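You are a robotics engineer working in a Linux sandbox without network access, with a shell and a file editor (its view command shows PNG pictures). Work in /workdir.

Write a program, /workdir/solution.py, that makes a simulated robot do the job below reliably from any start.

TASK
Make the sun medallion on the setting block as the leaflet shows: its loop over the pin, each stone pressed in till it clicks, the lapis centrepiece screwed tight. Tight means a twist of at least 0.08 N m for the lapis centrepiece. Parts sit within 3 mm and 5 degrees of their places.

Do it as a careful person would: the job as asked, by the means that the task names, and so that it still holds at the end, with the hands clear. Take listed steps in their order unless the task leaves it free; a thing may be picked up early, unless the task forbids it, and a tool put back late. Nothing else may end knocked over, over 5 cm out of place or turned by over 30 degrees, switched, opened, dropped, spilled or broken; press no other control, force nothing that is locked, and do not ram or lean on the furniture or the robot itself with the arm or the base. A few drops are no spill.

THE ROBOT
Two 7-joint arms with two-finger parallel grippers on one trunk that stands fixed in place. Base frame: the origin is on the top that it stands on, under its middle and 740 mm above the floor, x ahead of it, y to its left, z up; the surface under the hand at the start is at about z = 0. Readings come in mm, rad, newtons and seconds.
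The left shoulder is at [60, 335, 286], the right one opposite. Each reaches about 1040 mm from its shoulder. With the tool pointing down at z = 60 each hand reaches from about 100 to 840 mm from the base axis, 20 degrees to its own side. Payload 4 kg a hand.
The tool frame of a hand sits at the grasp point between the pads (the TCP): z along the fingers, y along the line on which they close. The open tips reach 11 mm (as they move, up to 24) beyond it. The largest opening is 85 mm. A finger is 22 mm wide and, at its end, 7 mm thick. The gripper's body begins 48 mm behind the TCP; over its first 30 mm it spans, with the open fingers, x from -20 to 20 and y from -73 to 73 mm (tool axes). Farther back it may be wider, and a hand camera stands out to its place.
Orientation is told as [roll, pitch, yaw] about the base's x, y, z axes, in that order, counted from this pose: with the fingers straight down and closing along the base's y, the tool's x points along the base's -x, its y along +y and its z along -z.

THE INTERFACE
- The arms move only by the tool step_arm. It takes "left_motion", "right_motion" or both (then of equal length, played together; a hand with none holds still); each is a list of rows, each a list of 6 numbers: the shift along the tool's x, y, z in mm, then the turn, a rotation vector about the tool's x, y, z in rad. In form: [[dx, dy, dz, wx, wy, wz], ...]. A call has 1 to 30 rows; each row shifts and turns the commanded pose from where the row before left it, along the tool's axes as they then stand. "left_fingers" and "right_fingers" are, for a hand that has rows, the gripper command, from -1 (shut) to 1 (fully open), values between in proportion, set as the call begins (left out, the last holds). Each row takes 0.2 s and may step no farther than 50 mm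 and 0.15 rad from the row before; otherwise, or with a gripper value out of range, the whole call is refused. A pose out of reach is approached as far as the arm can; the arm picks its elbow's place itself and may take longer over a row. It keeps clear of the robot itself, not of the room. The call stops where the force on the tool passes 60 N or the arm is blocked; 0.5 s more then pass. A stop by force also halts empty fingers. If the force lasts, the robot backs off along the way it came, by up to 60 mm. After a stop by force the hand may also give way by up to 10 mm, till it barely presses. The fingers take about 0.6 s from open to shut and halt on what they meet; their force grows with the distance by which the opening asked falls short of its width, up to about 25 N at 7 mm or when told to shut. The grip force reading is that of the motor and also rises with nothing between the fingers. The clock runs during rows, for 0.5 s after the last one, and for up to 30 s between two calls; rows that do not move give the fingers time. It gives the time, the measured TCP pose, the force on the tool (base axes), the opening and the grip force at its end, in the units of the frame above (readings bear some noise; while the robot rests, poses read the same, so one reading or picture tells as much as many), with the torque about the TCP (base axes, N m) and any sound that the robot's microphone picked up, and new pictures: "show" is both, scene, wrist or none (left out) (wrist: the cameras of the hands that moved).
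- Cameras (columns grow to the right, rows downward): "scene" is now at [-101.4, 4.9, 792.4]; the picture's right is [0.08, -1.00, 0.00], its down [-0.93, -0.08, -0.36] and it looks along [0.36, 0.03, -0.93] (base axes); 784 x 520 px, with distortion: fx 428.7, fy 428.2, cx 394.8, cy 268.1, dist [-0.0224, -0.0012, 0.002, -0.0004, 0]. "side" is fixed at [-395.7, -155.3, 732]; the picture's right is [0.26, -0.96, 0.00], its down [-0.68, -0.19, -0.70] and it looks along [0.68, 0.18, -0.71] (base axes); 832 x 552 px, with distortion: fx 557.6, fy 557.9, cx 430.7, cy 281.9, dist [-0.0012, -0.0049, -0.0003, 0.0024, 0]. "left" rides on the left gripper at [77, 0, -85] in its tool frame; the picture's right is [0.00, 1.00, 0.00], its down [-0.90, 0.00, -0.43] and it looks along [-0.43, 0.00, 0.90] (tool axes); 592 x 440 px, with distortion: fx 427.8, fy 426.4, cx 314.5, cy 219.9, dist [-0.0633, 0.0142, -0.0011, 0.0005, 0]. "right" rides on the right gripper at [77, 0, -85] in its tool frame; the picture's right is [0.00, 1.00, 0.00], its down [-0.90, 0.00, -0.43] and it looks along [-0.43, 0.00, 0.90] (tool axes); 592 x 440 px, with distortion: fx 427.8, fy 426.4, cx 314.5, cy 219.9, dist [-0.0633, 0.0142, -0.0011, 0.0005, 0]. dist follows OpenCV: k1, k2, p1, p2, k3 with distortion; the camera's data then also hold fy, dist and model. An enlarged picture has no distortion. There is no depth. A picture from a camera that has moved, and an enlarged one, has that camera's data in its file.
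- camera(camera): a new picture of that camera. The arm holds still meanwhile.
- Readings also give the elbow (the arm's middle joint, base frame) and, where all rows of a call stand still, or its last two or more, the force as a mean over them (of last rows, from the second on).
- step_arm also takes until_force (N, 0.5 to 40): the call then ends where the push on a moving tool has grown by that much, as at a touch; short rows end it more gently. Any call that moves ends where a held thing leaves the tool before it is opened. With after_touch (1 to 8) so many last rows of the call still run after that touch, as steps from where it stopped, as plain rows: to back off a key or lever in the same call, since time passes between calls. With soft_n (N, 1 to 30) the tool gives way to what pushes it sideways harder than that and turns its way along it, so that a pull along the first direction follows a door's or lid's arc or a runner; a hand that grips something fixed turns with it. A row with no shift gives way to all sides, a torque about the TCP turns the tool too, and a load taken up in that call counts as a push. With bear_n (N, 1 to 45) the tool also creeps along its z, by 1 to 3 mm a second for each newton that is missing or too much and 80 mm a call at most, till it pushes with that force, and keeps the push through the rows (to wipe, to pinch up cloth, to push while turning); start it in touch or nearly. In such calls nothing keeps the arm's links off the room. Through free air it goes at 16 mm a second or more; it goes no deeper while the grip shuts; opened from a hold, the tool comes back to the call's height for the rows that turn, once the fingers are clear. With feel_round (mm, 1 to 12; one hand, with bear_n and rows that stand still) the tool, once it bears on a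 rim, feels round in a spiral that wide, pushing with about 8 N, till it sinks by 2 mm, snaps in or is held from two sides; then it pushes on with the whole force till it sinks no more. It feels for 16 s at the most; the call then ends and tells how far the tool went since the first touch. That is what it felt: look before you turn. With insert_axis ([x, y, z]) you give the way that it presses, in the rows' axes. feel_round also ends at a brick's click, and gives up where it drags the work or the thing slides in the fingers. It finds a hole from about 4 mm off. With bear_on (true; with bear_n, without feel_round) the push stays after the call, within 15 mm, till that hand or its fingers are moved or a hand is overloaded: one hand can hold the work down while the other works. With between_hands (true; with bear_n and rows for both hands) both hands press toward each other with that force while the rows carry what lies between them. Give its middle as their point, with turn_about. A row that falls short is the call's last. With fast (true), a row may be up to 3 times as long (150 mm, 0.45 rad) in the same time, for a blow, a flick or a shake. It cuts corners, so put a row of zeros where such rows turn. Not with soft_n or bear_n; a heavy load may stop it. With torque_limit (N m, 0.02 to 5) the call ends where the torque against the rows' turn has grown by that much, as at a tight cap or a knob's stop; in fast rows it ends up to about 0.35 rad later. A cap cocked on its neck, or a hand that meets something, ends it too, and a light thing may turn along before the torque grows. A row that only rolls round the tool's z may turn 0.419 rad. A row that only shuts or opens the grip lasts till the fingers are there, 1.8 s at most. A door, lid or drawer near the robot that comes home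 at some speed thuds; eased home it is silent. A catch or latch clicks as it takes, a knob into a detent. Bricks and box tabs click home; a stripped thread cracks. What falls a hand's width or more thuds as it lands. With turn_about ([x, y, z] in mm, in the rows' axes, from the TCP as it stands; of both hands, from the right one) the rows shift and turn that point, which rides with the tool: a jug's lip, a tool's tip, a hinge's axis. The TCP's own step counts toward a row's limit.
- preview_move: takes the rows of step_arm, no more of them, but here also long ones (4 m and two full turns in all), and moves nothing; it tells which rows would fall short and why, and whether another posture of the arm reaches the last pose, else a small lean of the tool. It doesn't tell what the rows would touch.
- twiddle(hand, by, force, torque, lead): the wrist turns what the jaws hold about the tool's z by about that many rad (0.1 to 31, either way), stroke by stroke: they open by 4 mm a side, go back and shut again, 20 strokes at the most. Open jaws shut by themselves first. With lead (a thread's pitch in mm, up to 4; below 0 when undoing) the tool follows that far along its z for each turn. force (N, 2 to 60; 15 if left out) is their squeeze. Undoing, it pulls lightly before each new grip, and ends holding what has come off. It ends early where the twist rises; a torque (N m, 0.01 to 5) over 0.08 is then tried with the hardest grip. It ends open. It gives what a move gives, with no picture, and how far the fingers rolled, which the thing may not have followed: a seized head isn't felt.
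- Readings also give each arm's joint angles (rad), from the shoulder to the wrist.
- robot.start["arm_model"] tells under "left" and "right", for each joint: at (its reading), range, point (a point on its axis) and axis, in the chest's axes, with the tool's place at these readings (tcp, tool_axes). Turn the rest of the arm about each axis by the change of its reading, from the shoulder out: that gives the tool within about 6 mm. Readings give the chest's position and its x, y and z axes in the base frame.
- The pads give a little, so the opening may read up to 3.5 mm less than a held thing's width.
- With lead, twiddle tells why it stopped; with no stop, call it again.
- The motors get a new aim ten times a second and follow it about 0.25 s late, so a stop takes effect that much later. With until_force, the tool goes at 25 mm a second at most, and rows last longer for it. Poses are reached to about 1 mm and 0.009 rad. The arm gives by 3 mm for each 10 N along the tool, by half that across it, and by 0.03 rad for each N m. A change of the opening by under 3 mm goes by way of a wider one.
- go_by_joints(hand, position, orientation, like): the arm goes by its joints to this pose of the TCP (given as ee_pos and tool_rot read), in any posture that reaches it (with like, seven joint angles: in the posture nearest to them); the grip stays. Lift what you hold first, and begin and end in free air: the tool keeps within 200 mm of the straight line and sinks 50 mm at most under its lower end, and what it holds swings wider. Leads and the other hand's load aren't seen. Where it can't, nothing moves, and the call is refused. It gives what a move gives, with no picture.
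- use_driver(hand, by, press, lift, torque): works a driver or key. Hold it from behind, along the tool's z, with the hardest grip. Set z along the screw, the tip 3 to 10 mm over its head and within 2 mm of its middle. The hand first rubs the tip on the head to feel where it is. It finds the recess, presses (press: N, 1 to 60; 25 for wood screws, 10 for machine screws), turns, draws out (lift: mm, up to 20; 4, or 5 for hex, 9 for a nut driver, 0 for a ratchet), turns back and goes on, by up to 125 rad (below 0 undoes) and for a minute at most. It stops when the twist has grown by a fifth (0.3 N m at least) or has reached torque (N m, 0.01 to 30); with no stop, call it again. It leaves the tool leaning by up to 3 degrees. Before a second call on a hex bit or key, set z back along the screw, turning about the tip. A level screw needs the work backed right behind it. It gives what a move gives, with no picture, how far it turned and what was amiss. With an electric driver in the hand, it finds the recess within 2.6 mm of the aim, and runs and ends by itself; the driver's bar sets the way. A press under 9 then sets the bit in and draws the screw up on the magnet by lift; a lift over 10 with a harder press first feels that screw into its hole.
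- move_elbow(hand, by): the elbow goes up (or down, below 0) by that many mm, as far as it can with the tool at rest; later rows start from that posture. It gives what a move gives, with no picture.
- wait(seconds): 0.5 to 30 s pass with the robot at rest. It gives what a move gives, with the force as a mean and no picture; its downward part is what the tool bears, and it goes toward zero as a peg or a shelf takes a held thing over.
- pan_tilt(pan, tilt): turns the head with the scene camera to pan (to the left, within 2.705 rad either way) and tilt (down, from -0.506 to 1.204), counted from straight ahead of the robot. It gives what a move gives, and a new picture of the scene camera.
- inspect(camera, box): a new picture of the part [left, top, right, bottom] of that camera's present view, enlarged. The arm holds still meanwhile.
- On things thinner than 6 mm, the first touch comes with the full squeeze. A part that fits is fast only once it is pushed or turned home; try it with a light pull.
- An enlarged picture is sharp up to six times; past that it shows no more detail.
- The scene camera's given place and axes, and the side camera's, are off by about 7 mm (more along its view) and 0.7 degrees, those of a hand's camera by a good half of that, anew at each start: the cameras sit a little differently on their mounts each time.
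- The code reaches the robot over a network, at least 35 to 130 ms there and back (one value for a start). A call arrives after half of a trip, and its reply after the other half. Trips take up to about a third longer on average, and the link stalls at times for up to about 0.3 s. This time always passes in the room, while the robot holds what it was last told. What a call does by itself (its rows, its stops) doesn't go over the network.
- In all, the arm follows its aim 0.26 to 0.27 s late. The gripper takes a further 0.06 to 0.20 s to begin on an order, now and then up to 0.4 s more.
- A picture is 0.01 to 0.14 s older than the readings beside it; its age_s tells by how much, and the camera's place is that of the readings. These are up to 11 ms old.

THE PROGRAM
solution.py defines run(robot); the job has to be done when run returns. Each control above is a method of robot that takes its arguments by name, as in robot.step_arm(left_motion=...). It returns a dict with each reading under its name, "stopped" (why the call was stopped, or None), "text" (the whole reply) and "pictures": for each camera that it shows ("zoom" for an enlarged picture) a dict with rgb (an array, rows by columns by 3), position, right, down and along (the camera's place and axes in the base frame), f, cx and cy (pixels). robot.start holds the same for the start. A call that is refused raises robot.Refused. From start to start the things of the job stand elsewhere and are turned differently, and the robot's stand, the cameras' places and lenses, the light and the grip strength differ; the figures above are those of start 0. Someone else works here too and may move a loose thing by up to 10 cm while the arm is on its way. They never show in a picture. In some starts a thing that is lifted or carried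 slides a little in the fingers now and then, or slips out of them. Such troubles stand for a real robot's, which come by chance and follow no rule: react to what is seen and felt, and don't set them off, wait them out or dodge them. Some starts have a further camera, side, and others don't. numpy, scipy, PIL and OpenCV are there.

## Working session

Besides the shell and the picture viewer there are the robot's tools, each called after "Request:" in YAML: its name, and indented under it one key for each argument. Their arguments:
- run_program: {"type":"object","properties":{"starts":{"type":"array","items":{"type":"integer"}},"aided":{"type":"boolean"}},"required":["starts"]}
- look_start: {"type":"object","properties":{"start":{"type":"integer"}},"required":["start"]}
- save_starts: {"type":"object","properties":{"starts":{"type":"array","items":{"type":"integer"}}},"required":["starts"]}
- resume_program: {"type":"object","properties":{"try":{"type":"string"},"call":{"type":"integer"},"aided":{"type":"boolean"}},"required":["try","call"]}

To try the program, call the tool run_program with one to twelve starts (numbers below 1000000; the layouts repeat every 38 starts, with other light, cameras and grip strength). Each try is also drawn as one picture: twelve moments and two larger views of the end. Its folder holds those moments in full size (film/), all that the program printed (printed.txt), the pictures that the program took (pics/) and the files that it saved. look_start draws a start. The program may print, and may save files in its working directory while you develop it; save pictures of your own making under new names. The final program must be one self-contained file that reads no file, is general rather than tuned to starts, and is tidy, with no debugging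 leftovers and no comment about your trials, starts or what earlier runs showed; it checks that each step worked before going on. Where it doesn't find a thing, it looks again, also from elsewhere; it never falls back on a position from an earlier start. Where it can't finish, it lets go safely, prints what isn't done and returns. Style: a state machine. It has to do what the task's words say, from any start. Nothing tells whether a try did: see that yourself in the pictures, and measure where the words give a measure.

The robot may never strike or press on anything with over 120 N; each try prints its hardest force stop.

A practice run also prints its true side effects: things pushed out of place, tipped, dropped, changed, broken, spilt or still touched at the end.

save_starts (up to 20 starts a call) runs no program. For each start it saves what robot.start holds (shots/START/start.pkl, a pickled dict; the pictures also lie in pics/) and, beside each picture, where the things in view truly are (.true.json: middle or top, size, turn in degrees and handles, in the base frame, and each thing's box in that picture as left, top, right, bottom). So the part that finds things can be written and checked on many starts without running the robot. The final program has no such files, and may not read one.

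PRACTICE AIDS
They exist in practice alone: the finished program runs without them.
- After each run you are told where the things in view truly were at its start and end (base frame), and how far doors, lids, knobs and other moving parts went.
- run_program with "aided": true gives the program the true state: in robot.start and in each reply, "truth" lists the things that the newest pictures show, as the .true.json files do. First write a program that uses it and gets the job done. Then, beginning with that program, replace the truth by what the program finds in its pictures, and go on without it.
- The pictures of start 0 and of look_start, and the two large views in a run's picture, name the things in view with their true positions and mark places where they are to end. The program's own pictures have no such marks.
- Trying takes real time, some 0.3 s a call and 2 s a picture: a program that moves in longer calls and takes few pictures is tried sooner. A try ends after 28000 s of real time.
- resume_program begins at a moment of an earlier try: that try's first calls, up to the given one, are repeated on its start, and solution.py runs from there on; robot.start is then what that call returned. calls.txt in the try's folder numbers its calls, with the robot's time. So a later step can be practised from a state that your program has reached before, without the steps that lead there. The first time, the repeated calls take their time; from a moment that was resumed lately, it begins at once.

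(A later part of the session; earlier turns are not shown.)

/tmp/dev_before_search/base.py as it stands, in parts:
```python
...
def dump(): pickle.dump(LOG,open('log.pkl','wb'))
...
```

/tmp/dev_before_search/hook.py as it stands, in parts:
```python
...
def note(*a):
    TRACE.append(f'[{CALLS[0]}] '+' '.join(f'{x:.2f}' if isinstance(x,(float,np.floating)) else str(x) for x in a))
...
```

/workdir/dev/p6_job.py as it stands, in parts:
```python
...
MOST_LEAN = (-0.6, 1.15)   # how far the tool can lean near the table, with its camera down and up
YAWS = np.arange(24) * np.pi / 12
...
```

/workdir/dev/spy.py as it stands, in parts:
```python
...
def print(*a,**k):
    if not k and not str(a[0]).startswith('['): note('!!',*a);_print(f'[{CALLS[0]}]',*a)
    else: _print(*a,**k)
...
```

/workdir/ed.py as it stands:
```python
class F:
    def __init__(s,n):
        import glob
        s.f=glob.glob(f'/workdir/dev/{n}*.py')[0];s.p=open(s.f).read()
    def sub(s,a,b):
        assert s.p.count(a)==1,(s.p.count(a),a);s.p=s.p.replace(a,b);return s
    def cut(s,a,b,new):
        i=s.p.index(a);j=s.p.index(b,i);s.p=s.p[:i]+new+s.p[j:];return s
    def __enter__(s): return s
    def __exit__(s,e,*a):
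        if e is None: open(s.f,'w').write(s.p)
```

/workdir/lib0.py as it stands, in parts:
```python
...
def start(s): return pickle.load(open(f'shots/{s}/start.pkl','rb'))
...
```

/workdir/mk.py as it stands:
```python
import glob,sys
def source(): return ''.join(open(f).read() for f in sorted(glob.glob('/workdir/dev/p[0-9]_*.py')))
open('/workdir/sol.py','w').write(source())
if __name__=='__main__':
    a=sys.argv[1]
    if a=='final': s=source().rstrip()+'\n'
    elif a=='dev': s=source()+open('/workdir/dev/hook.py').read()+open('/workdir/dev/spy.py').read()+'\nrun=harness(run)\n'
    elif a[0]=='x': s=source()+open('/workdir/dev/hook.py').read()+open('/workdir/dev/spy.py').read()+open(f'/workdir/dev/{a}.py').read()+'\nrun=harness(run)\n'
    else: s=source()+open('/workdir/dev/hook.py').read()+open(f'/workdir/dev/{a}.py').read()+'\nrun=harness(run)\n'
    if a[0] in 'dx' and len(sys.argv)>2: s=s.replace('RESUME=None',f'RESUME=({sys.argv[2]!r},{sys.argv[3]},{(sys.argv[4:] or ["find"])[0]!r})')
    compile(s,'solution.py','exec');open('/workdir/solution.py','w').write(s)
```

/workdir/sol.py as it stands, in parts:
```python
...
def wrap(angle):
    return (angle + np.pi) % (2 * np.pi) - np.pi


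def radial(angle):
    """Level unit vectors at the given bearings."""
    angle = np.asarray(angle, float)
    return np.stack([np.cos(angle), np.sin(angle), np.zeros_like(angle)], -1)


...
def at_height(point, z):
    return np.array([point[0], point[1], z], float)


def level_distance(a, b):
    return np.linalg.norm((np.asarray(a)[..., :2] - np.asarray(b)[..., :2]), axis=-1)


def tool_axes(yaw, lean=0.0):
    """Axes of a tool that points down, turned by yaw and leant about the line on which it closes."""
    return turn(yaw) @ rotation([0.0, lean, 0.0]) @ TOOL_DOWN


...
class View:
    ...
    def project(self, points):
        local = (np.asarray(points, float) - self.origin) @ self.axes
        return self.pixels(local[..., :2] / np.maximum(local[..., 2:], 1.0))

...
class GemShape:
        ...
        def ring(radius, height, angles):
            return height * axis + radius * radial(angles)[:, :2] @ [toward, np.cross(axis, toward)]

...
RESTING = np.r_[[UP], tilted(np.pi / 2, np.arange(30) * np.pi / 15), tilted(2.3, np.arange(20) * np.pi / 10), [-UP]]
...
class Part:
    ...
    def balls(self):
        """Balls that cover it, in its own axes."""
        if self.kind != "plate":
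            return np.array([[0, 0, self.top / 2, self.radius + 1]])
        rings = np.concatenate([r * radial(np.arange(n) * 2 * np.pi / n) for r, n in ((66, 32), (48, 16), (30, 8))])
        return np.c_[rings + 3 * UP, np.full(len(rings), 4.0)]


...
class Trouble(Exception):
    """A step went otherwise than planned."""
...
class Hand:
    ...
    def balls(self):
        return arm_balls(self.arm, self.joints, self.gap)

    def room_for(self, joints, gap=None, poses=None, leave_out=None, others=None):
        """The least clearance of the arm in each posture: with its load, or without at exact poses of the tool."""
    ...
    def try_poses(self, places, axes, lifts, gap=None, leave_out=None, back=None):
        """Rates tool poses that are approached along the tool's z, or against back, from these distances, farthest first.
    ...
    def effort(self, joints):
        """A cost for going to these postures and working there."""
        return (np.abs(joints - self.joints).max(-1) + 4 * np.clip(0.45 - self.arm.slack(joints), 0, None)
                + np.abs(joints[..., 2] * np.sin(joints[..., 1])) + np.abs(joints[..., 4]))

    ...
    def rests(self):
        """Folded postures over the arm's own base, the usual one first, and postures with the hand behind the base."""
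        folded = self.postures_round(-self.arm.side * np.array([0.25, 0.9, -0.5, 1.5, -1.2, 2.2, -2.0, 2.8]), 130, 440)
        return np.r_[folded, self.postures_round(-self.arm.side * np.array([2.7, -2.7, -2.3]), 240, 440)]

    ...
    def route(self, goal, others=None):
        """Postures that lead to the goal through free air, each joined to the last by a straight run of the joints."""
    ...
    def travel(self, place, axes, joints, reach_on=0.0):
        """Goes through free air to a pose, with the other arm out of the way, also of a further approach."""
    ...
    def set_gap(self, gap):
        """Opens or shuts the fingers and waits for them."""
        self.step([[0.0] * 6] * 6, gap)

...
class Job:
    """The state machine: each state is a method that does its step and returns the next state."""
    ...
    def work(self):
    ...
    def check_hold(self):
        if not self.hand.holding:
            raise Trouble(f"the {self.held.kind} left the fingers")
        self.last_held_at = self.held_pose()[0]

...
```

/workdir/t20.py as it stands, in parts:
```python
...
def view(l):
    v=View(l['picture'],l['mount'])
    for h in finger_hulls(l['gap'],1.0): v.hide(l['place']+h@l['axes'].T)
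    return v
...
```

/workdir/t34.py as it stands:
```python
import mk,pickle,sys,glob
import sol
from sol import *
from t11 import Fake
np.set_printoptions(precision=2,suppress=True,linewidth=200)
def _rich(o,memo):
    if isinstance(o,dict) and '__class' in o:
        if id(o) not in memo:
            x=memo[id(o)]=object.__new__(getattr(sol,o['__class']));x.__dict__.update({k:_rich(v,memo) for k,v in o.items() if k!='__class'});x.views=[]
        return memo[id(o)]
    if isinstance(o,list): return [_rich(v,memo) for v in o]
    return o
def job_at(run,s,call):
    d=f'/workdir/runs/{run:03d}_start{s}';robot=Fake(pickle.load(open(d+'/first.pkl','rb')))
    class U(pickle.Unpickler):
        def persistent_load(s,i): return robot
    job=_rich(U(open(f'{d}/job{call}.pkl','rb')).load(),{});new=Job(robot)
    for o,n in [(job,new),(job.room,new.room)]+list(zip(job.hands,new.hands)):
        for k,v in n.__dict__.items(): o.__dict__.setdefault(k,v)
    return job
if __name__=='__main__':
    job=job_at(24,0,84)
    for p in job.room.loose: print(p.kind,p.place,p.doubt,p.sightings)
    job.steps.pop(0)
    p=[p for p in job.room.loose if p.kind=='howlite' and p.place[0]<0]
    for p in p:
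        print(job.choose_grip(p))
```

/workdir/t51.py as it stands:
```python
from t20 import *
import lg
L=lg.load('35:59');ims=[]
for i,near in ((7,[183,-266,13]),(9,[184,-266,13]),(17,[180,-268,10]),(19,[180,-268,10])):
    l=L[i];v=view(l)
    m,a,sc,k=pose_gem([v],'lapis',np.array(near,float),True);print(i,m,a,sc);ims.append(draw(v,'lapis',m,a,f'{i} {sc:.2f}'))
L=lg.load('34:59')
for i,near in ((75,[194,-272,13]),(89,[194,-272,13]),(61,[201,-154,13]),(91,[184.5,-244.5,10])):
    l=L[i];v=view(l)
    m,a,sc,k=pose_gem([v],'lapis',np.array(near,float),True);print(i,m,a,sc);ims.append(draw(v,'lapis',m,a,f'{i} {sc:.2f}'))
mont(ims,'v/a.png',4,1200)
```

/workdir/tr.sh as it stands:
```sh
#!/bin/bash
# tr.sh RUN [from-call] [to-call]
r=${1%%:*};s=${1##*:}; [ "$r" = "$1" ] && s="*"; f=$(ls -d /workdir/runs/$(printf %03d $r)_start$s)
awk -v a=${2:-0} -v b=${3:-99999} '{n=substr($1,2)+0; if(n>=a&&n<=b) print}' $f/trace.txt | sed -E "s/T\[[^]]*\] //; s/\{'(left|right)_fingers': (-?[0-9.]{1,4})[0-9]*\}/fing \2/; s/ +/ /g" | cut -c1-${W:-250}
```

View /workdir/v/a.png

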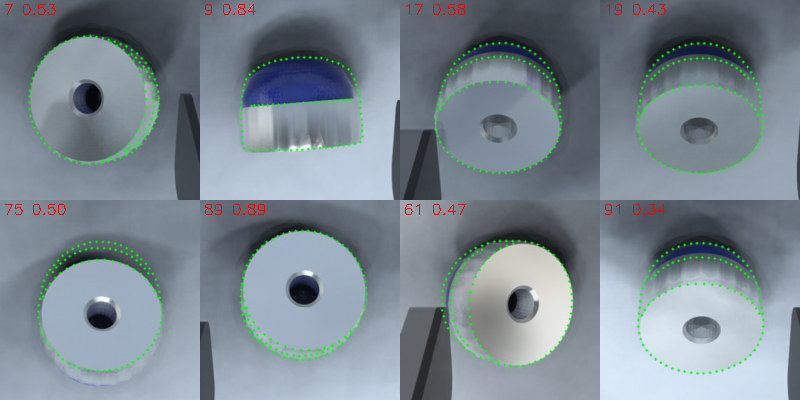

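```bash
cd /workdir && cat > /tmp/e.py <<'EOF'
from ed import F
with F('p1') as f:
    f.sub('''TIGHT_TORQUE = 0.15''','''LAPIS_HOLE = 4.0     # radius of the mouth of its thread

TIGHT_TORQUE = 0.15''')
    f.sub("(5.8, 19.4), (0, 20)])\n\nLAPIS_HOLE","(5.8, 19.4), (0, 20)])\nLAPIS_HOLE")
with F('p3') as f:
    f.sub('''            curves.append(view.project(middle + ring(*profile[0], np.linspace(-1.2, 1.2, 20))))
''','''            curves.append(view.project(middle + ring(*profile[0], np.linspace(-1.2, 1.2, 20))))
            if kind == "lapis":
                curves.append(view.project(middle + ring(LAPIS_HOLE, profile[0, 1], circle[::2])))
''')
    f.sub("axes, spans = (RESTING, (8, 8)) if on_table","axes, spans = (RESTING, (12, 12) if kind == \"lapis\" else (8, 8)) if on_table")
with F('p5') as f:
    f.sub('''                if doubt <= gem.doubt and kind == gem.kind or level_distance(gem.middle, place) > gem.radius + doubt:
''','''                surer = doubt < gem.doubt if gem.tipped else doubt <= gem.doubt and kind == gem.kind
                if surer or level_distance(gem.middle, place) > gem.radius + doubt:
''')
    f.sub('''        self.sounds = []    ''','''        self.visited = []              # the last postures that it went to by its joints
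        self.sounds = []    ''')
    f.sub('''        stops = np.concatenate(stops)
''','''        stops = np.concatenate(stops + [np.reshape(self.visited, (-1, 7))])
''')
    f.sub('''        self.aim, self.aim_axes = (self.place, self.axes) if self.stopped else (place, axes)
''','''        self.aim, self.aim_axes = (self.place, self.axes) if self.stopped else (place, axes)
        self.visited = self.visited[-5:] + [self.joints]
''')
with F('p6') as f:
    f.sub("MOST_LEAN = (-0.6, 1.15) ","MOST_LEAN = (-0.6, 1.35) ")
    f.sub("self.search_anew, *sweeps, *sweeps, self.search_from_head]","self.search_anew, *guesses, *sweeps, *guesses, *sweeps,\n                         self.search_from_head]")
    f.sub("middle, axis, fit, part.views = joint, joint_axis, joint_fit, [earlier[-1], view]","middle, axis, part.views = joint, joint_axis, [earlier[-1], view]")
    f.cut('''        x, y, z = part.axes[:, 2]
        needed = 0.0 if abs(y)''','''            axes = np.array([tool_axes(yaw, lean) for yaw in YAWS[::2] for _ in spots])''','''        for lean in self.righting_leans(part) if len(spots) else []:
''')
    f.sub('''    def put_down(self):
''','''    @staticmethod
    def righting_leans(part):
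        """The tool's leans for setting a held part down, the best first."""
        x, y, z = part.axes[:, 2]
        needed = 0.0 if abs(y) > 0.7 else wrap(np.arctan2(x, -z) - 1) + 1
        leans = np.clip(needed, *MOST_LEAN) * np.array([1.0, 0.85, 0.74, 0.63] if part.tipped else [1.0])
        # A gem that would topple back from there is laid on its side instead, where it stays.
        topples = (needed - leans > np.arctan(2 * part.radius / part.top) - 0.13) & (needed - leans < np.pi / 2)
        return list(dict.fromkeys(np.where(topples, needed - np.pi / 2, leans)))

    def put_down(self):
''')
    f.sub("at_height(part.middle, 0.0), np.eye(3), 6.0\n        room.loose.append(part)","at_height(part.middle, 0.0), np.eye(3), 20.0 if part.tipped else 6.0\n        room.loose.append(part)")
EOF
python3 /tmp/e.py && grep -n "def cut" -A8 ed.py && sed -n '/def righting_leans/,/return self.mend/p' dev/p6_job.py && python3 t51.py
```

```text
7:    def cut(s,a,b,new):
8-        i=s.p.index(a);j=s.p.index(b,i);s.p=s.p[:i]+new+s.p[j:];return s
9-    def __enter__(s): return s
10-    def __exit__(s,e,*a):
11-        if e is None: open(s.f,'w').write(s.p)
    def righting_leans(part):
        """The tool's leans for setting a held part down, the best first."""
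        x, y, z = part.axes[:, 2]
        needed = 0.0 if abs(y) > 0.7 else wrap(np.arctan2(x, -z) - 1) + 1
        leans = np.clip(needed, *MOST_LEAN) * np.array([1.0, 0.85, 0.74, 0.63] if part.tipped else [1.0])
        # A gem that would topple back from there is laid on its side instead, where it stays.
        topples = (needed - leans > np.arctan(2 * part.radius / part.top) - 0.13) & (needed - leans < np.pi / 2)
        return list(dict.fromkeys(np.where(topples, needed - np.pi / 2, leans)))

    def put_down(self):
        """Sets the held part on a free spot of the table near the block, as nearly upright as the tool can lean."""
        hand, part, room = self.hand, self.held, self.room
        spots = np.concatenate([at_height(room.block, 0.0) + (r + part.radius) * radial(YAWS) for r in (115, 150, 190, 240)])
        free = room.clearance(np.c_[spots + 5 * UP, np.full(len(spots), part.radius)][:, None])
        before_leaflet = (room.leaflet.foot - spots) @ room.leaflet.back > 90
        spots = spots[(free > 30) & (spots[:, 0] > 120 + part.radius) & before_leaflet & room.on_bench(spots)]
        # The other hand should be able to take over there.
        shared = np.array([250 < level_distance(spot, hand.other.arm.shoulder) < 640 for spot in spots])
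        for lean in self.righting_leans(part) if len(spots) else []:
            axes = np.array([tool_axes(yaw, lean) for yaw in YAWS[::2] for _ in spots])
            places = np.tile(spots, (len(YAWS[::2]), 1)) + part.depth(axes[0] @ part.axes[:, 2]) * UP - axes @ part.middle
            joints, clear = hand.try_poses(places, axes, [HOVER, 0], part.width + 11, None, UP)
            if clear.max() > 3:
                break
        else:
            raise Hopeless(f"there is no free spot for the {part.kind}")
        worth = np.minimum(clear, 20) / 10 - hand.effort(joints) + 2 * np.tile(shared, len(YAWS[::2]))
        best = np.argmax(np.where(clear > 3, worth, -np.inf))
        hand.travel(places[best] + HOVER * UP, axes[best], joints[best], 0.0 if lean else HOVER)
        hand.go(places[best] + 12 * UP)
        self.check_hold()
        hand.lower(places[best] - 8 * UP, 3.0)
        self.let_go(11)
        part.tipped, part.propped = part.axes[2, 2] < 0.8, False
        part.place, part.axes, part.doubt = at_height(part.middle, 0.0), np.eye(3), 20.0 if part.tipped else 6.0
        room.loose.append(part)
        hand.go(hand.aim + HOVER * UP)
        return self.mend
7 [ 183.29 -266.29   13.08] [ 0.63 -0.4  -0.67] 0.5906224846839905
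9 [ 184.29 -266.     13.08] [ 0.63 -0.4  -0.67] 0.8414710596486186
17 [ 181.09 -269.09   10.  ] [ 0.  0. -1.] 0.6186646171724325
19 [ 179.42 -266.98   10.  ] [ 0.  0. -1.] 0.5081984068743952
75 [ 199.82 -274.11   10.  ] [ 0.  0. -1.] 0.5295834541320801
89 [ 194.   -270.98   13.08] [-0.63  0.4  -0.67] 0.9480982378826155
61 [ 200.78 -153.78   13.08] [-0.57 -0.48 -0.67] 0.552333652973175
91 [ 183.7  -243.41   10.  ] [ 0.  0. -1.] 0.4484199191566504
```

```bash
cd /workdir && cat > dev/x6.py <<'EOF'
def run(robot):
    job=Job(robot);pickle.dump(dict(robot.start),open('first.pkl','wb'))
    job.steps=[job.steps[i] for i in (0,1,3,9)]
    rng=np.random.default_rng(int(abs(robot.start['left_ee_pos'][0])*10));left=dict(carnelian=1,howlite=1,lapis=2)
    cg=job.carry_gem
    def carry_gem():
        h,room=job.hand,job.room
        for _ in range(300 if left[job.kind]>0 else 0):
            p=at_height(room.block,rng.uniform(70,110))+rng.uniform(110,260)*radial(rng.uniform(0,7));a=tool_axes(rng.uniform(0,7),rng.uniform(0.7,1.15))
            if (room.leaflet.foot-p)@room.leaflet.back<100 or p[0]<110: continue
            q,c=h.try_poses(p,a,[0])
            if c[0]<20 or h.effort(q)[0]>3.5: continue
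            h.travel(p,a,q[0]);job.check_hold();left[job.kind]-=1
            h.set_gap(job.held.width+14);note('!! DROP',job.kind,p)
            raise Trouble('dropped')
        return cg()
    Job.carry_gem=(lambda s:carry_gem())
    job.work()
EOF
python3 mk.py x6 && timeout 500 python3 t17.py 0 2>&1 | tail -1; cat > t52.py <<'EOF'
from t34 import *
import time
job=job_at(35,59,466);h=job.hands[0];print(h.joints,h.place,h.parked)
h.run_joints=lambda *a,**k:print('run',a[0])
t=time.time()
for rest in h.rests()[:3]:
    rest[6]=np.clip(h.joints[6],-2,2)
    try: print(h.route(rest,h.other.balls()),time.time()-t)
    except NoWay as e: print(e,time.time()-t,h.room_for(np.array([h.joints,rest]),others=h.other.balls()))
EOF
python3 t52.py; W=200 ./tr.sh 35:59 461 466 | grep go_by
```

```text
0  r l l r r20[-111.  -10.] l11[ 154. -279.] l l l r 7.3s
[461] go_by r t936.8 p[185.7, -298.3, 440.2] r[0.0, 0.0, 2.943] F[-0.2, -0.2, 0.4] g36.9/0.2 q7 -0.538 
[462] go_by l t943.6 p[-125.4, 396.8, 396.1] r[-0.021, -0.447, -0.487] F[-0.3, -0.6, -0.4] g85.2/0.1 q7 0.087 
[463] go_by l t946.9 p[-125.0, 396.6, 136.2] r[0.002, -0.452, -0.522] F[1.0, 0.6, 0.1] g85.2/0.0 q7 0.098 
[465] go_by l t978.8 p[-235.3, 407.3, 136.0] r[0.0, -0.449, -1.049] F[0.4, -0.5, 0.1] g85.2/0.0 q7 0.468 Traceback (most recent call last):
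  File "/workdir/t52.py", line 3, in <module>
    job=job_at(35,59,466);h=job.hands[0];print(h.joints,h.place,h.parked)
  File "/workdir/t34.py", line 14, in job_at
    d=f'/workdir/runs/{run:03d}_start{s}';robot=Fake(pickle.load(open(d+'/first.pkl','rb')))
                                                                 ~~~~^^^^^^^^^^^^^^^^^^^^^
FileNotFoundError: [Errno 2] No such file or directory: '/workdir/runs/035_start59/first.pkl'
```

```bash
cd /workdir && cp runs/034_start59/first.pkl runs/035_start59/ && python3 t52.py
```

```text
[-2.56  0.51  0.13  1.92  0.2   1.1   0.47] [-235.3  407.3  136. ] False
the left arm finds no free way 8.61524772644043 [150.13 100.79]
the left arm finds no free way 16.80467391014099 [150.13  61.22]
the left arm finds no free way 24.999002695083618 [150.13 100.79]
```

Request:
run_program:
  starts: [21,59,25,29,3,7,12,17,20,32,8,15]

```text
start 21: the program ran to its end; ended at 626 s after 281 calls; force stops 0; side effects: none; picture: runs/036_start21/film.png
truly, at the start (base frame, mm): brass sun plate middle [104.0, 193.0, 10.0], turned 179.0 degrees; carnelian stone middle [139.0, -136.0, 7.0], turned -177.0 degrees; carnelian stone middle [216.0, -92.0, 7.0], turned 35.0 degrees; howlite stone middle [-75.0, -202.0, 7.0], turned -111.0 degrees; howlite stone middle [91.0, -43.0, 7.0], turned -138.0 degrees; turquoise stone middle [226.0, -137.0, 7.0], turned -61.0 degrees; turquoise stone middle [239.0, -293.0, 7.0], turned 73.0 degrees; amethyst stone middle [186.0, -212.0, 7.0], turned -22.0 degrees; amethyst stone middle [202.0, 115.0, 7.0], turned 32.0 degrees; lapis centrepiece middle [-65.0, 64.0, 10.0], turned 24.0 degrees; leaflet middle [380.0, 14.0, 133.0], turned -87.0 degrees
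truly, at the end (base frame, mm): 
[65] Setback: dropped
[111] Setback: dropped
[133] Setback: the left arm finds no free way
[135] Setback: the left arm finds no free way
[190] Setback: dropped
[209] Setback: dropped
[226] Setback: the lapis isn't where it was
[276] Stopping: there is no free spot for the lapis
[280] Not done: lapis
[281] calls 281 pics 60 sim 626.0 real 596 cpu 67

start 59: the program ran to its end; ended at 1182 s after 501 calls; force stops 0; side effects: none; picture: runs/036_start59/film.png
truly, at the start (base frame, mm): brass sun plate middle [104.0, 193.0, 10.0], turned 179.0 degrees; carnelian stone middle [139.0, -136.0, 7.0], turned -177.0 degrees; carnelian stone middle [216.0, -92.0, 7.0], turned 35.0 degrees; howlite stone middle [-75.0, -202.0, 7.0], turned -111.0 degrees; howlite stone middle [91.0, -43.0, 7.0], turned -138.0 degrees; turquoise stone middle [226.0, -137.0, 7.0], turned -61.0 degrees; turquoise stone middle [239.0, -293.0, 7.0], turned 73.0 degrees; amethyst stone middle [186.0, -212.0, 7.0], turned -22.0 degrees; amethyst stone middle [202.0, 115.0, 7.0], turned 32.0 degrees; lapis centrepiece middle [-65.0, 64.0, 10.0], turned 24.0 degrees; leaflet middle [380.0, 14.0, 133.0], turned -87.0 degrees
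truly, at the end (base frame, mm): brass sun plate middle [185.0, 15.0, 56.0], turned -90.0 degrees; carnelian stone middle [218.0, 30.0, 56.0], turned -108.0 degrees; carnelian stone middle [216.0, -92.0, 7.0], turned 35.0 degrees; howlite stone middle [-75.0, -202.0, 7.0], turned -111.0 degrees; howlite stone middle [198.0, 49.0, 56.0], turned -153.0 degrees; turquoise stone middle [226.0, -137.0, 7.0], turned -61.0 degrees; turquoise stone middle [239.0, -293.0, 7.0], turned 73.0 degrees; amethyst stone middle [186.0, -212.0, 7.0], turned -22.0 degrees; amethyst stone middle [202.0, 115.0, 7.0], turned 32.0 degrees; lapis centrepiece middle [83.0, -333.0, 10.0], turned 156.0 degrees
[41] Setback: the plate left the fingers
[50] Setback: no hand can look from several sides
[82] Setback: dropped
[127] Setback: dropped
[181] Setback: the howlite left the fingers
[218] Setback: the right hand didn't get there: stopped in row 6 (right hand): the held thing left the tool; the commanded pose is now the measured one
[248] Setback: the left arm finds no free way
[266] Setback: dropped
[285] Setback: dropped
[376] Setback: the lapis isn't where it was
[501] Stopping: no lapis was found
[501] Not done: lapis
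[501] calls 501 pics 129 sim 1177.2 real 1027 cpu 164

start 25: the program ran to its end; ended at 882 s after 388 calls; force stops 0; side effects: none; picture: runs/036_start25/film.png
truly, at the start (base frame, mm): brass sun plate middle [396.0, 228.0, 10.0], turned -24.0 degrees; carnelian stone middle [273.0, 69.0, 7.0], turned -64.0 degrees; carnelian stone middle [197.0, -78.0, 7.0], turned -105.0 degrees; howlite stone middle [288.0, -129.0, 7.0], turned -162.0 degrees; howlite stone middle [173.0, 20.0, 7.0], turned 3.0 degrees; turquoise stone middle [126.0, -291.0, 7.0], turned -105.0 degrees; turquoise stone middle [398.0, -42.0, 7.0], turned 140.0 degrees; amethyst stone middle [213.0, -162.0, 7.0], turned 41.0 degrees; amethyst stone middle [307.0, 142.0, 7.0], turned -28.0 degrees; lapis centrepiece middle [443.0, 59.0, 10.0], turned -108.0 degrees; leaflet middle [439.0, -181.0, 133.0], turned -134.0 degrees
truly, at the end (base frame, mm): brass sun plate middle [320.0, -14.0, 56.0], turned -135.0 degrees; carnelian stone middle [110.0, -107.0, 8.0], turned -68.0 degrees; carnelian stone middle [353.0, -28.0, 56.0], turned -74.0 degrees; howlite stone middle [353.0, 0.0, 56.0], turned -101.0 degrees; howlite stone middle [381.0, 223.0, 7.0], turned -108.0 degrees; turquoise stone middle [126.0, -291.0, 7.0], turned -105.0 degrees; turquoise stone middle [398.0, -42.0, 7.0], turned 140.0 degrees; amethyst stone middle [213.0, -162.0, 7.0], turned 41.0 degrees; amethyst stone middle [307.0, 142.0, 7.0], turned -28.0 degrees; lapis centrepiece middle [319.0, -14.0, 69.0], turned 121.0 degrees
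[61] Setback: dropped
[94] Setback: the left arm was stopped: stopped (left hand): the held thing left the tool; the commanded pose is now the measured one
[114] Setback: the howlite left the fingers
[136] Setback: the howlite isn't where it was
[150] Setback: dropped
[243] Setback: the right arm was stopped: stopped (right hand): the held thing left the tool; the commanded pose is now the measured one
[260] Setback: dropped
[288] Setback: the right hand didn't get there: stopped in row 4 (right hand): the held thing left the tool; the commanded pose is now the measured one
[351] Setback: dropped
[387] The medallion is finished.
[388] calls 388 pics 97 sim 882.4 real 862 cpu 80

start 29: the program ran to its end; ended at 571 s after 234 calls; force stops 0; side effects: none; picture: runs/036_start29/film.png
truly, at the start (base frame, mm): brass sun plate middle [380.0, 297.0, 10.0], turned -67.0 degrees; carnelian stone middle [176.0, -38.0, 7.0], turned -38.0 degrees; carnelian stone middle [258.0, 227.0, 7.0], turned -79.0 degrees; howlite stone middle [4.0, -139.0, 7.0], turned 29.0 degrees; howlite stone middle [169.0, 53.0, 7.0], turned -165.0 degrees; turquoise stone middle [186.0, -103.0, 7.0], turned -17.0 degrees; turquoise stone middle [238.0, -60.0, 7.0], turned 61.0 degrees; amethyst stone middle [156.0, -176.0, 7.0], turned -47.0 degrees; amethyst stone middle [276.0, 129.0, 7.0], turned 120.0 degrees; lapis centrepiece middle [335.0, 137.0, 10.0], turned 103.0 degrees; leaflet middle [438.0, -109.0, 133.0], turned -135.0 degrees
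truly, at the end (base frame, mm): brass sun plate middle [283.0, 22.0, 56.0], turned -134.0 degrees; carnelian stone middle [317.0, 8.0, 56.0], turned 176.0 degrees; carnelian stone middle [152.0, 220.0, 8.0], turned -92.0 degrees; howlite stone middle [316.0, 36.0, 56.0], turned -179.0 degrees; howlite stone middle [352.0, 155.0, 7.0], turned -61.0 degrees; turquoise stone middle [186.0, -103.0, 7.0], turned -17.0 degrees; turquoise stone middle [238.0, -60.0, 7.0], turned 61.0 degrees; amethyst stone middle [156.0, -176.0, 7.0], turned -47.0 degrees; amethyst stone middle [276.0, 129.0, 7.0], turned 120.0 degrees; lapis centrepiece middle [283.0, 22.0, 69.0], turned 152.0 degrees
[61] Setback: dropped
[91] Setback: dropped
[111] Setback: the right arm met something
[142] Setback: dropped
[201] Setback: dropped
[233] The medallion is finished.
[234] calls 234 pics 55 sim 571.1 real 625 cpu 39

start 3: the program ran to its end; ended at 544 s after 235 calls; force stops 0; side effects: none; picture: runs/036_start3/film.png
truly, at the start (base frame, mm): brass sun plate middle [447.0, 241.0, 10.0], turned 74.0 degrees; carnelian stone middle [32.0, -86.0, 7.0], turned 139.0 degrees; carnelian stone middle [266.0, -202.0, 7.0], turned -143.0 degrees; howlite stone middle [299.0, -127.0, 7.0], turned -73.0 degrees; howlite stone middle [150.0, -4.0, 7.0], turned -39.0 degrees; turquoise stone middle [173.0, -286.0, 7.0], turned -145.0 degrees; turquoise stone middle [257.0, 147.0, 7.0], turned 112.0 degrees; amethyst stone middle [182.0, -156.0, 7.0], turned 138.0 degrees; amethyst stone middle [46.0, -231.0, 7.0], turned 162.0 degrees; lapis centrepiece middle [385.0, 79.0, 10.0], turned 28.0 degrees; leaflet middle [538.0, -82.0, 133.0], turned -136.0 degrees
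truly, at the end (base frame, mm): brass sun plate middle [319.0, -14.0, 56.0], turned -135.0 degrees; carnelian stone middle [32.0, -86.0, 7.0], turned 139.0 degrees; carnelian stone middle [353.0, -28.0, 56.0], turned -151.0 degrees; howlite stone middle [353.0, 0.0, 56.0], turned -51.0 degrees; howlite stone middle [197.0, 47.0, 8.0], turned -9.0 degrees; turquoise stone middle [173.0, -286.0, 7.0], turned -145.0 degrees; turquoise stone middle [257.0, 147.0, 7.0], turned 112.0 degrees; amethyst stone middle [182.0, -156.0, 7.0], turned 138.0 degrees; amethyst stone middle [46.0, -231.0, 7.0], turned 162.0 degrees; lapis centrepiece middle [319.0, -14.0, 69.0], turned -115.0 degrees
[58] Setback: the left arm was stopped: stopped (left hand): the held thing left the tool; the commanded pose is now the measured one
[73] Setback: dropped
[103] Setback: dropped
[140] Setback: dropped
[201] Setback: dropped
[234] The medallion is finished.
[235] calls 235 pics 55 sim 544.5 real 557 cpu 35

start 7: the program ran to its end; ended at 610 s after 252 calls; force stops 0; side effects: none; picture: runs/036_start7/film.png
truly, at the start (base frame, mm): brass sun plate middle [412.0, 210.0, 10.0], turned 168.0 degrees; carnelian stone middle [419.0, -333.0, 7.0], turned 45.0 degrees; carnelian stone middle [439.0, -192.0, 7.0], turned 28.0 degrees; howlite stone middle [319.0, 55.0, 7.0], turned -123.0 degrees; howlite stone middle [312.0, -43.0, 7.0], turned -81.0 degrees; turquoise stone middle [393.0, -137.0, 7.0], turned 164.0 degrees; turquoise stone middle [252.0, -107.0, 7.0], turned 78.0 degrees; amethyst stone middle [387.0, -219.0, 7.0], turned -162.0 degrees; amethyst stone middle [351.0, -80.0, 7.0], turned -178.0 degrees; lapis centrepiece middle [189.0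, 76.0, 10.0], turned -153.0 degrees; leaflet middle [645.0, -45.0, 133.0], turned -91.0 degrees
truly, at the end (base frame, mm): brass sun plate middle [436.0, -35.0, 56.0], turned -90.0 degrees; carnelian stone middle [469.0, -20.0, 56.0], turned 30.0 degrees; carnelian stone middle [283.0, 94.0, 7.0], turned -155.0 degrees; howlite stone middle [449.0, -1.0, 56.0], turned -62.0 degrees; howlite stone middle [269.0, 83.0, 8.0], turned -164.0 degrees; turquoise stone middle [393.0, -137.0, 7.0], turned 164.0 degrees; turquoise stone middle [252.0, -107.0, 7.0], turned 78.0 degrees; amethyst stone middle [387.0, -219.0, 7.0], turned -162.0 degrees; amethyst stone middle [351.0, -80.0, 7.0], turned -178.0 degrees; lapis centrepiece middle [435.0, -35.0, 69.0], turned 72.0 degrees
[60] Setback: dropped
[96] Setback: dropped
[128] Setback: dropped
[183] Setback: the left hand didn't get there: stopped in row 6 (left hand): the held thing left the tool; the commanded pose is now the measured one
[199] Setback: dropped
[214] Setback: the left arm was stopped: stopped (left hand): the held thing left the tool; the commanded pose is now the measured one
[251] The medallion is finished.
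[252] calls 252 pics 58 sim 609.8 real 615 cpu 43

start 12: the program ran to its end; ended at 506 s after 194 calls; force stops 0; side effects: none; picture: runs/036_start12/film.png
truly, at the start (base frame, mm): brass sun plate middle [291.0, 327.0, 10.0], turned 59.0 degrees; carnelian stone middle [258.0, 166.0, 7.0], turned -108.0 degrees; carnelian stone middle [294.0, -85.0, 7.0], turned -52.0 degrees; howlite stone middle [126.0, -115.0, 7.0], turned 68.0 degrees; howlite stone middle [228.0, -103.0, 7.0], turned -95.0 degrees; turquoise stone middle [144.0, -49.0, 7.0], turned -95.0 degrees; turquoise stone middle [119.0, 60.0, 7.0], turned 74.0 degrees; amethyst stone middle [208.0, -171.0, 7.0], turned -135.0 degrees; amethyst stone middle [120.0, 181.0, 7.0], turned -34.0 degrees; lapis centrepiece middle [34.0, 196.0, 10.0], turned -61.0 degrees; leaflet middle [478.0, -36.0, 133.0], turned -86.0 degrees
truly, at the end (base frame, mm): brass sun plate middle [286.0, 66.0, 56.0], turned -90.0 degrees; carnelian stone middle [319.0, 80.0, 56.0], turned -109.0 degrees; carnelian stone middle [181.0, -158.0, 8.0], turned -177.0 degrees; howlite stone middle [299.0, 99.0, 56.0], turned -13.0 degrees; howlite stone middle [256.0, 290.0, 8.0], turned -26.0 degrees; turquoise stone middle [144.0, -49.0, 7.0], turned -95.0 degrees; turquoise stone middle [119.0, 60.0, 7.0], turned 74.0 degrees; amethyst stone middle [248.0, -83.0, 7.0], turned -100.0 degrees; amethyst stone middle [120.0, 181.0, 7.0], turned -34.0 degrees; lapis centrepiece middle [286.0, 66.0, 69.0], turned 88.0 degrees
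[60] Setback: dropped
[100] Setback: dropped
[140] Setback: dropped
[159] Setback: dropped
[193] The medallion is finished.
[194] calls 194 pics 40 sim 506.3 real 515 cpu 22

start 17: the program ran to its end; ended at 602 s after 234 calls; force stops 0; side effects: none; picture: runs/036_start17/film.png
truly, at the start (base frame, mm): brass sun plate middle [217.0, 376.0, 10.0], turned 159.0 degrees; carnelian stone middle [188.0, -226.0, 7.0], turned -166.0 degrees; carnelian stone middle [131.0, -48.0, 7.0], turned 145.0 degrees; howlite stone middle [119.0, 59.0, 7.0], turned -54.0 degrees; howlite stone middle [206.0, -84.0, 7.0], turned -150.0 degrees; turquoise stone middle [288.0, -12.0, 7.0], turned 116.0 degrees; turquoise stone middle [18.0, -135.0, 7.0], turned 177.0 degrees; amethyst stone middle [307.0, -71.0, 7.0], turned 44.0 degrees; amethyst stone middle [172.0, 188.0, 7.0], turned 59.0 degrees; lapis centrepiece middle [73.0, 238.0, 10.0], turned -69.0 degrees; leaflet middle [434.0, 192.0, 133.0], turned -88.0 degrees
truly, at the end (base frame, mm): brass sun plate middle [235.0, 115.0, 56.0], turned -90.0 degrees; carnelian stone middle [269.0, 129.0, 56.0], turned -46.0 degrees; carnelian stone middle [38.0, -17.0, 7.0], turned 173.0 degrees; howlite stone middle [110.0, -114.0, 8.0], turned -78.0 degrees; howlite stone middle [249.0, 149.0, 56.0], turned -144.0 degrees; turquoise stone middle [288.0, -12.0, 7.0], turned 116.0 degrees; turquoise stone middle [18.0, -135.0, 7.0], turned 177.0 degrees; amethyst stone middle [307.0, -71.0, 7.0], turned 44.0 degrees; amethyst stone middle [172.0, 188.0, 7.0], turned 59.0 degrees; lapis centrepiece middle [235.0, 115.0, 69.0], turned -119.0 degrees
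[40] Setback: the right arm can't go there: it found no way there; nothing moved
[69] Setback: dropped
[107] Setback: dropped
[153] Setback: dropped
[171] Setback: dropped
[233] The medallion is finished.
[234] calls 234 pics 52 sim 601.5 real 609 cpu 39

start 20: the program ran to its end; ended at 691 s after 277 calls; force stops 0; side effects: none; picture: runs/036_start20/film.png
truly, at the start (base frame, mm): brass sun plate middle [265.0, 461.0, 10.0], turned 105.0 degrees; carnelian stone middle [334.0, -16.0, 7.0], turned 14.0 degrees; carnelian stone middle [240.0, -31.0, 7.0], turned -46.0 degrees; howlite stone middle [83.0, 57.0, 7.0], turned -9.0 degrees; howlite stone middle [269.0, 262.0, 7.0], turned -41.0 degrees; turquoise stone middle [182.0, 100.0, 7.0], turned 105.0 degrees; turquoise stone middle [302.0, 69.0, 7.0], turned -116.0 degrees; amethyst stone middle [226.0, -129.0, 7.0], turned -64.0 degrees; amethyst stone middle [145.0, -128.0, 7.0], turned -39.0 degrees; lapis centrepiece middle [137.0, 143.0, 10.0], turned -107.0 degrees; leaflet middle [474.0, 174.0, 133.0], turned -89.0 degrees
truly, at the end (base frame, mm): brass sun plate middle [285.0, 165.0, 56.0], turned -89.0 degrees; carnelian stone middle [319.0, 180.0, 56.0], turned -1.0 degrees; carnelian stone middle [171.0, 185.0, 8.0], turned -11.0 degrees; howlite stone middle [299.0, 199.0, 56.0], turned 90.0 degrees; howlite stone middle [269.0, 262.0, 7.0], turned -41.0 degrees; turquoise stone middle [182.0, 100.0, 7.0], turned 105.0 degrees; turquoise stone middle [302.0, 69.0, 7.0], turned -116.0 degrees; amethyst stone middle [226.0, -129.0, 7.0], turned -64.0 degrees; amethyst stone middle [145.0, -128.0, 7.0], turned -39.0 degrees; lapis centrepiece middle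 [285.0, 165.0, 69.0], turned 60.0 degrees
[59] Setback: dropped
[99] Setback: dropped
[172] Setback: dropped
[194] Setback: the right hand didn't get there: it fell short
[242] Setback: dropped
[276] The medallion is finished.
[277] calls 277 pics 64 sim 690.5 real 738 cpu 51

start 32: the program ran to its end; ended at 803 s after 325 calls; force stops 0; side effects: none; picture: runs/036_start32/film.png
truly, at the start (base frame, mm): brass sun plate middle [297.0, 187.0, 10.0], turned -146.0 degrees; carnelian stone middle [261.0, -92.0, 7.0], turned -22.0 degrees; carnelian stone middle [287.0, -32.0, 7.0], turned -153.0 degrees; howlite stone middle [389.0, -394.0, 7.0], turned 135.0 degrees; howlite stone middle [340.0, -170.0, 7.0], turned 84.0 degrees; turquoise stone middle [309.0, -125.0, 7.0], turned -15.0 degrees; turquoise stone middle [224.0, -143.0, 7.0], turned -148.0 degrees; amethyst stone middle [174.0, -355.0, 7.0], turned 175.0 degrees; amethyst stone middle [242.0, -30.0, 7.0], turned 69.0 degrees; lapis centrepiece middle [176.0, 18.0, 10.0], turned 15.0 degrees; leaflet middle [573.0, -36.0, 133.0], turned -89.0 degrees
truly, at the end (base frame, mm): brass sun plate middle [385.0, -85.0, 56.0], turned -90.0 degrees; carnelian stone middle [418.0, -70.0, 56.0], turned 8.0 degrees; carnelian stone middle [384.0, -330.0, 7.0], turned 19.0 degrees; howlite stone middle [398.0, -51.0, 56.0], turned -105.0 degrees; howlite stone middle [348.0, 36.0, 7.0], turned -175.0 degrees; turquoise stone middle [309.0, -125.0, 7.0], turned -15.0 degrees; turquoise stone middle [224.0, -143.0, 7.0], turned -148.0 degrees; amethyst stone middle [174.0, -355.0, 7.0], turned 175.0 degrees; amethyst stone middle [242.0, -30.0, 7.0], turned 69.0 degrees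; lapis centrepiece middle [385.0, -85.0, 69.0], turned 123.0 degrees
[59] Setback: dropped
[69] Setback: the carnelian isn't where it was
[133] Setback: dropped
[228] Setback: dropped
[244] Setback: dropped
[324] The medallion is finished.
[325] calls 325 pics 78 sim 803.1 real 789 cpu 67

start 8: the program ran to its end; ended at 614 s after 249 calls; force stops 0; side effects: none; picture: runs/036_start8/film.png
truly, at the start (base frame, mm): brass sun plate middle [269.0, 304.0, 10.0], turned 76.0 degrees; carnelian stone middle [144.0, 97.0, 7.0], turned 83.0 degrees; carnelian stone middle [279.0, -75.0, 7.0], turned -129.0 degrees; howlite stone middle [149.0, -6.0, 7.0], turned -1.0 degrees; howlite stone middle [213.0, 114.0, 7.0], turned 27.0 degrees; turquoise stone middle [285.0, 22.0, 7.0], turned 95.0 degrees; turquoise stone middle [219.0, -45.0, 7.0], turned 79.0 degrees; amethyst stone middle [239.0, 62.0, 7.0], turned 29.0 degrees; amethyst stone middle [336.0, 2.0, 7.0], turned 83.0 degrees; lapis centrepiece middle [278.0, 454.0, 10.0], turned -83.0 degrees; leaflet middle [478.0, 101.0, 133.0], turned -92.0 degrees
truly, at the end (base frame, mm): brass sun plate middle [285.0, 165.0, 56.0], turned -89.0 degrees; carnelian stone middle [319.0, 180.0, 56.0], turned -164.0 degrees; carnelian stone middle [279.0, -75.0, 7.0], turned -129.0 degrees; howlite stone middle [232.0, 353.0, 7.0], turned -75.0 degrees; howlite stone middle [299.0, 199.0, 56.0], turned 13.0 degrees; turquoise stone middle [285.0, 22.0, 7.0], turned 95.0 degrees; turquoise stone middle [219.0, -45.0, 7.0], turned 79.0 degrees; amethyst stone middle [239.0, 62.0, 7.0], turned 29.0 degrees; amethyst stone middle [336.0, 2.0, 7.0], turned 83.0 degrees; lapis centrepiece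 middle [285.0, 165.0, 69.0], turned -45.0 degrees
[62] Setback: dropped
[108] Setback: dropped
[184] Setback: dropped
[201] Setback: dropped
[248] The medallion is finished.
[249] calls 249 pics 51 sim 613.9 real 631 cpu 33

start 15: the program ran to its end; ended at 718 s after 289 calls; force stops 0; side effects: none; picture: runs/036_start15/film.png
truly, at the start (base frame, mm): brass sun plate middle [319.0, 152.0, 10.0], turned 149.0 degrees; carnelian stone middle [282.0, -361.0, 7.0], turned 101.0 degrees; carnelian stone middle [367.0, 20.0, 7.0], turned 34.0 degrees; howlite stone middle [159.0, -233.0, 7.0], turned -163.0 degrees; howlite stone middle [307.0, -134.0, 7.0], turned -108.0 degrees; turquoise stone middle [208.0, -162.0, 7.0], turned 8.0 degrees; turquoise stone middle [326.0, -2.0, 7.0], turned 118.0 degrees; amethyst stone middle [157.0, -380.0, 7.0], turned 170.0 degrees; amethyst stone middle [450.0, -12.0, 7.0], turned -127.0 degrees; lapis centrepiece middle [176.0, -18.0, 10.0], turned 157.0 degrees; leaflet middle [591.0, -101.0, 133.0], turned -91.0 degrees
truly, at the end (base frame, mm): brass sun plate middle [385.0, -84.0, 56.0], turned -90.0 degrees; carnelian stone middle [282.0, -361.0, 7.0], turned 101.0 degrees; carnelian stone middle [419.0, -70.0, 56.0], turned 68.0 degrees; howlite stone middle [159.0, -233.0, 7.0], turned -163.0 degrees; howlite stone middle [399.0, -51.0, 56.0], turned -110.0 degrees; turquoise stone middle [208.0, -162.0, 7.0], turned 8.0 degrees; turquoise stone middle [327.0, -2.0, 7.0], turned 118.0 degrees; amethyst stone middle [157.0, -380.0, 7.0], turned 170.0 degrees; amethyst stone middle [450.0, -12.0, 7.0], turned -127.0 degrees; lapis centrepiece middle [385.0, -84.0, 69.0],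 turned -34.0 degrees
[43] Setback: the left arm was stopped: stopped (left hand): the held thing left the tool; the commanded pose is now the measured one
[85] Setback: dropped
[116] Setback: dropped
[148] Setback: dropped
[163] Setback: dropped
[208] Setback: the lapis left the fingers
[233] Setback: the right arm was stopped: stopped (right hand): the held thing left the tool; the commanded pose is now the measured one
[288] The medallion is finished.
[289] calls 289 pics 69 sim 718.2 real 700 cpu 49
```

```bash
cd /workdir && W=200 ./tr.sh 36:21 205 281 | grep -E "==|pose_gem|!!|choose|go_by" | grep -v peer_at | cut -c1-125 | tail -48; echo; W=330 ./tr.sh 36:29 105 113 | grep -v "pic " | cut -c1-330
```

```text
[233] go_by l t518.7 p[188.3, -284.4, 136.6] r[0.004, -0.447, 3.138] F[0.3, -0.5, 0.3] g38.8/0.1 q7 -1.147 
[235] go_by l t520.9 p[197.6, -283.4, 136.7] r[0.0, -0.45, -2.618] F[0.6, -0.7, -0.3] g38.8/0.1 q7 -1.564 
[236] == approach ('lapis', None)
[236] > choose_grip left [ 143.88 -176.51 26.42] [ 0. -8.59 180. ] gap 39.0
[237] go_by l t522.9 p[155.9, -176.0, 105.5] r[0.0, -0.15, -3.142] F[1.1, -0.3, 0.7] g38.8/0.0 q7 -1.25 
[238] > choose_grip left [ 139.55 -172.91 26.42] [ 0. -8.59 180. ] gap 39.0
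[238] == grasp ('lapis', None)
[240] > pose_gem ([ 131.27 -171.89 10. ] [ 0. 0. -1.] 0.421 lapis)
[241] == approach ('lapis', None)
[241] > choose_grip left [ 144.16 -171.89 27.46] [ 0. -22.92 180. ] gap 39.0
[242] go_by l t528.5 p[175.4, -171.7, 101.8] r[-0.002, -0.401, -3.141] F[0.0, -1.0, 0.3] g38.8/0.0 q7 -1.023 
[243] > choose_grip left [ 144.16 -171.89 27.46] [ 0. -22.92 180. ] gap 39.0
[243] == grasp ('lapis', None)
[245] > pose_gem ([ 131.49 -171.89 10. ] [ 0. 0. -1.] 0.469 lapis)
[245] > pose_gem ([ 131.38 -171.89 10. ] [ 0. 0. -1.] 0.441 lapis)
[248] == put_down ('lapis', None)
[249] go_by l t543.7 p[175.8, -171.3, 252.9] r[0.041, -0.4, 3.025] F[-0.4, -0.2, -0.6] g27.3/23.8 q7 -1.04 
[250] go_by l t550.2 p[178.4, 168.0, 110.7] r[-0.004, 0.844, -2.095] F[0.1, -0.1, 0.6] g27.3/24.0 q7 -2.857 
[254] == approach ('lapis', None)
[254] > choose_grip right [192.9 177.09 26.42] [ 0. -8.59 165. ] gap 39.0
[255] go_by l t561.9 p[186.0, 298.0, 440.2] r[-0.004, 0.0, -1.503] F[-0.8, 0.4, -0.3] g38.9/0.0 q7 -2.007 
[256] go_by r t566.6 p[204.3, 173.9, 165.0] r[-0.004, -0.148, 2.902] F[-0.2, -0.4, 0.2] g39.8/0.2 q7 -1.419 
[257] go_by r t567.8 p[204.7, 173.5, 104.9] r[0.002, -0.15, 2.882] F[0.3, -0.7, 0.0] g39.8/0.1 q7 -1.415 
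[258] > choose_grip right [188.22 183.23 26.42] [ 0. -8.59 165. ] gap 39.0
[258] == grasp ('lapis', None)
[260] > pose_gem ([177.56 178.04 13.08] [-0.71 0.23 -0.67] 0.58 howlite)
[261] == approach ('lapis', None)
[261] > choose_grip right [170.44 180.35 26.42] [ 0. -8.59 -18. ] gap 39.0
[262] go_by r t580.8 p[159.0, 184.0, 105.4] r[-0.002, -0.15, -0.316] F[-0.2, -0.4, 0.0] g39.8/0.0 q7 1.292 
[263] > choose_grip right [170.44 180.35 26.42] [ 0. -8.59 -18. ] gap 39.0
[263] == grasp ('lapis', None)
[265] > pose_gem ([183.96 176.95 13.08] [ 0.74 -0.05 -0.67] 0.732 howlite)
[265] > pose_gem ([185.34 180.4 13.9 ] [0.5 0.87 0. ] 0.531 lapis)
[266] == approach ('lapis', None)
[266] > choose_grip right [190.21 188.25 26.42] [ 0. -8.59 -120. ] gap 39.0
[267] go_by l t590.4 p[173.6, 392.2, 439.6] r[0.002, 0.0, -0.754] F[0.6, -0.5, 0.3] g38.9/0.1 q7 -1.976 
[268] go_by r t595.7 p[204.6, 173.8, 165.4] r[-0.14, -0.049, -2.196] F[0.7, -1.2, 0.3] g39.8/0.0 q7 -0.236 
[269] go_by r t597.0 p[196.3, 198.6, 105.6] r[0.002, -0.154, -2.098] F[-1.6, 0.1, -0.1] g39.8/0.2 q7 -0.253 
[270] > choose_grip right [190.21 188.25 26.42] [ 0. -8.59 -120. ] gap 39.0
[270] == grasp ('lapis', None)
[272] > pose_gem ([183.26 180.96 10. ] [0. 0. 1.] 0.688 lapis)
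[272] > pose_gem ([184.06 179.98 13.9 ] [0.5 0.87 0. ] 0.547 lapis)
[276] == put_down ('lapis', None)
[276] !! Stopping: there is no free spot for the lapis
[276] == give_up ('lapis', None)
[277] == put_down ('lapis', None)
[280] !! Not done: lapis
[281] go_by r t626.0 p[186.1, -298.4, 440.4] r[-0.002, 0.0, -3.043] F[0.1, 0.4, 0.8] g39.4/0.1 q7 -0.271 

[105] step_ r t210.1 p[150.1, 135.8, 46.4] r[-0.004, -0.148, 0.525] F[-0.9, -0.8, -0.4] g26.8/0.0 q7 2.065 fing -0.36 
[106] > pose_gem ([158.08 142.76 7.5 ] [ 0. 0. -1.] 0.64 howlite)
[106] > pose_gem ([158.22 142.62 7.5 ] [ 0. 0. -1.] 0.576 howlite)
[106] > fit_gem ([157.74 142.62 7.5 ] 0.515)
[107] step_ r t214.8 p[151.9, 138.6, 26.9] r[-0.004, -0.148, 0.525] F[0.5, 0.2, 0.3] g26.8/0.1 q7 2.056 {'until_force': 4.0} 
[108] step_ r t217.0 p[151.9, 138.6, 26.8] r[-0.004, -0.148, 0.525] F[0.0, -0.3, 0.2] g16.1/44.0 q7 2.056 fing -1.0 
[109] step_ r t218.7 p[141.1, 132.9, 105.9] r[-0.002, -0.15, 0.525] F[0.3, 0.1, 0.1] g16.1/44.1 q7 2.073 
[109] == put_down ('howlite', 67.5)
[110] go_by r t223.9 p[308.6, 213.4, 92.0] r[0.031, 0.576, -1.035] F[-0.1, -0.4, 0.8] g0.0/35.6 q7 0.778 stopped (right hand): the arm was blocked (upper arm on something outside); the commanded pose is now the measured one ['the right upper arm leant on something, up to 40 N', 'hardest press of base, trunk or arm so far: 35 N',
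[111] go_by r t228.3 p[140.1, 133.2, 106.2] r[0.0, -0.154, 0.527] F[-0.3, -0.6, -0.1] g0.0/35.4 q7 2.047 ['hardest press of base, trunk or arm so far: 35 N', 'stops so far: 1']
[111] !! Setback: the right arm met something
[111] == recover ('howlite', 67.5)
[112] step_ r t230.1 p[140.2, 133.2, 106.0] r[0.0, -0.154, 0.525] F[-0.4, 0.9, 1.1] g0.0/35.6 q7 2.046 fing -1.0 ['hardest press of base, trunk or arm so far: 35 N', 'stops so far: 1']
```

```bash
cd /workdir && W=200 ./tr.sh 36:59 283 380 | grep -E "==|pose_gem|!!|choose" | grep -v peer_at | cut -c1-125 | head -60
```

```text
[285] !! DROP lapis [ 126.26 -223.65 95.11]
[285] !! Setback: dropped
[285] == recover ('lapis', None)
[288] == inspect ('lapis', None)
[298] == look_from_head ('lapis', None) True
[355] == search_block ('lapis', None)
[369] == approach ('lapis', None)
[369] > choose_grip left [ -65.25 -197.58 26.42] [ 0. -8.59 180. ] gap 39.0
[374] > choose_grip left [ -71.3 -201.65 26.42] [ 0. -8.59 180. ] gap 39.0
[374] == grasp ('lapis', None)
[376] > pose_gem ([ -69.26 -197.87 10. ] [0. 0. 1.] 0.185 howlite)
[376] !! Setback: the lapis isn't where it was
[376] == recover ('lapis', None)
```

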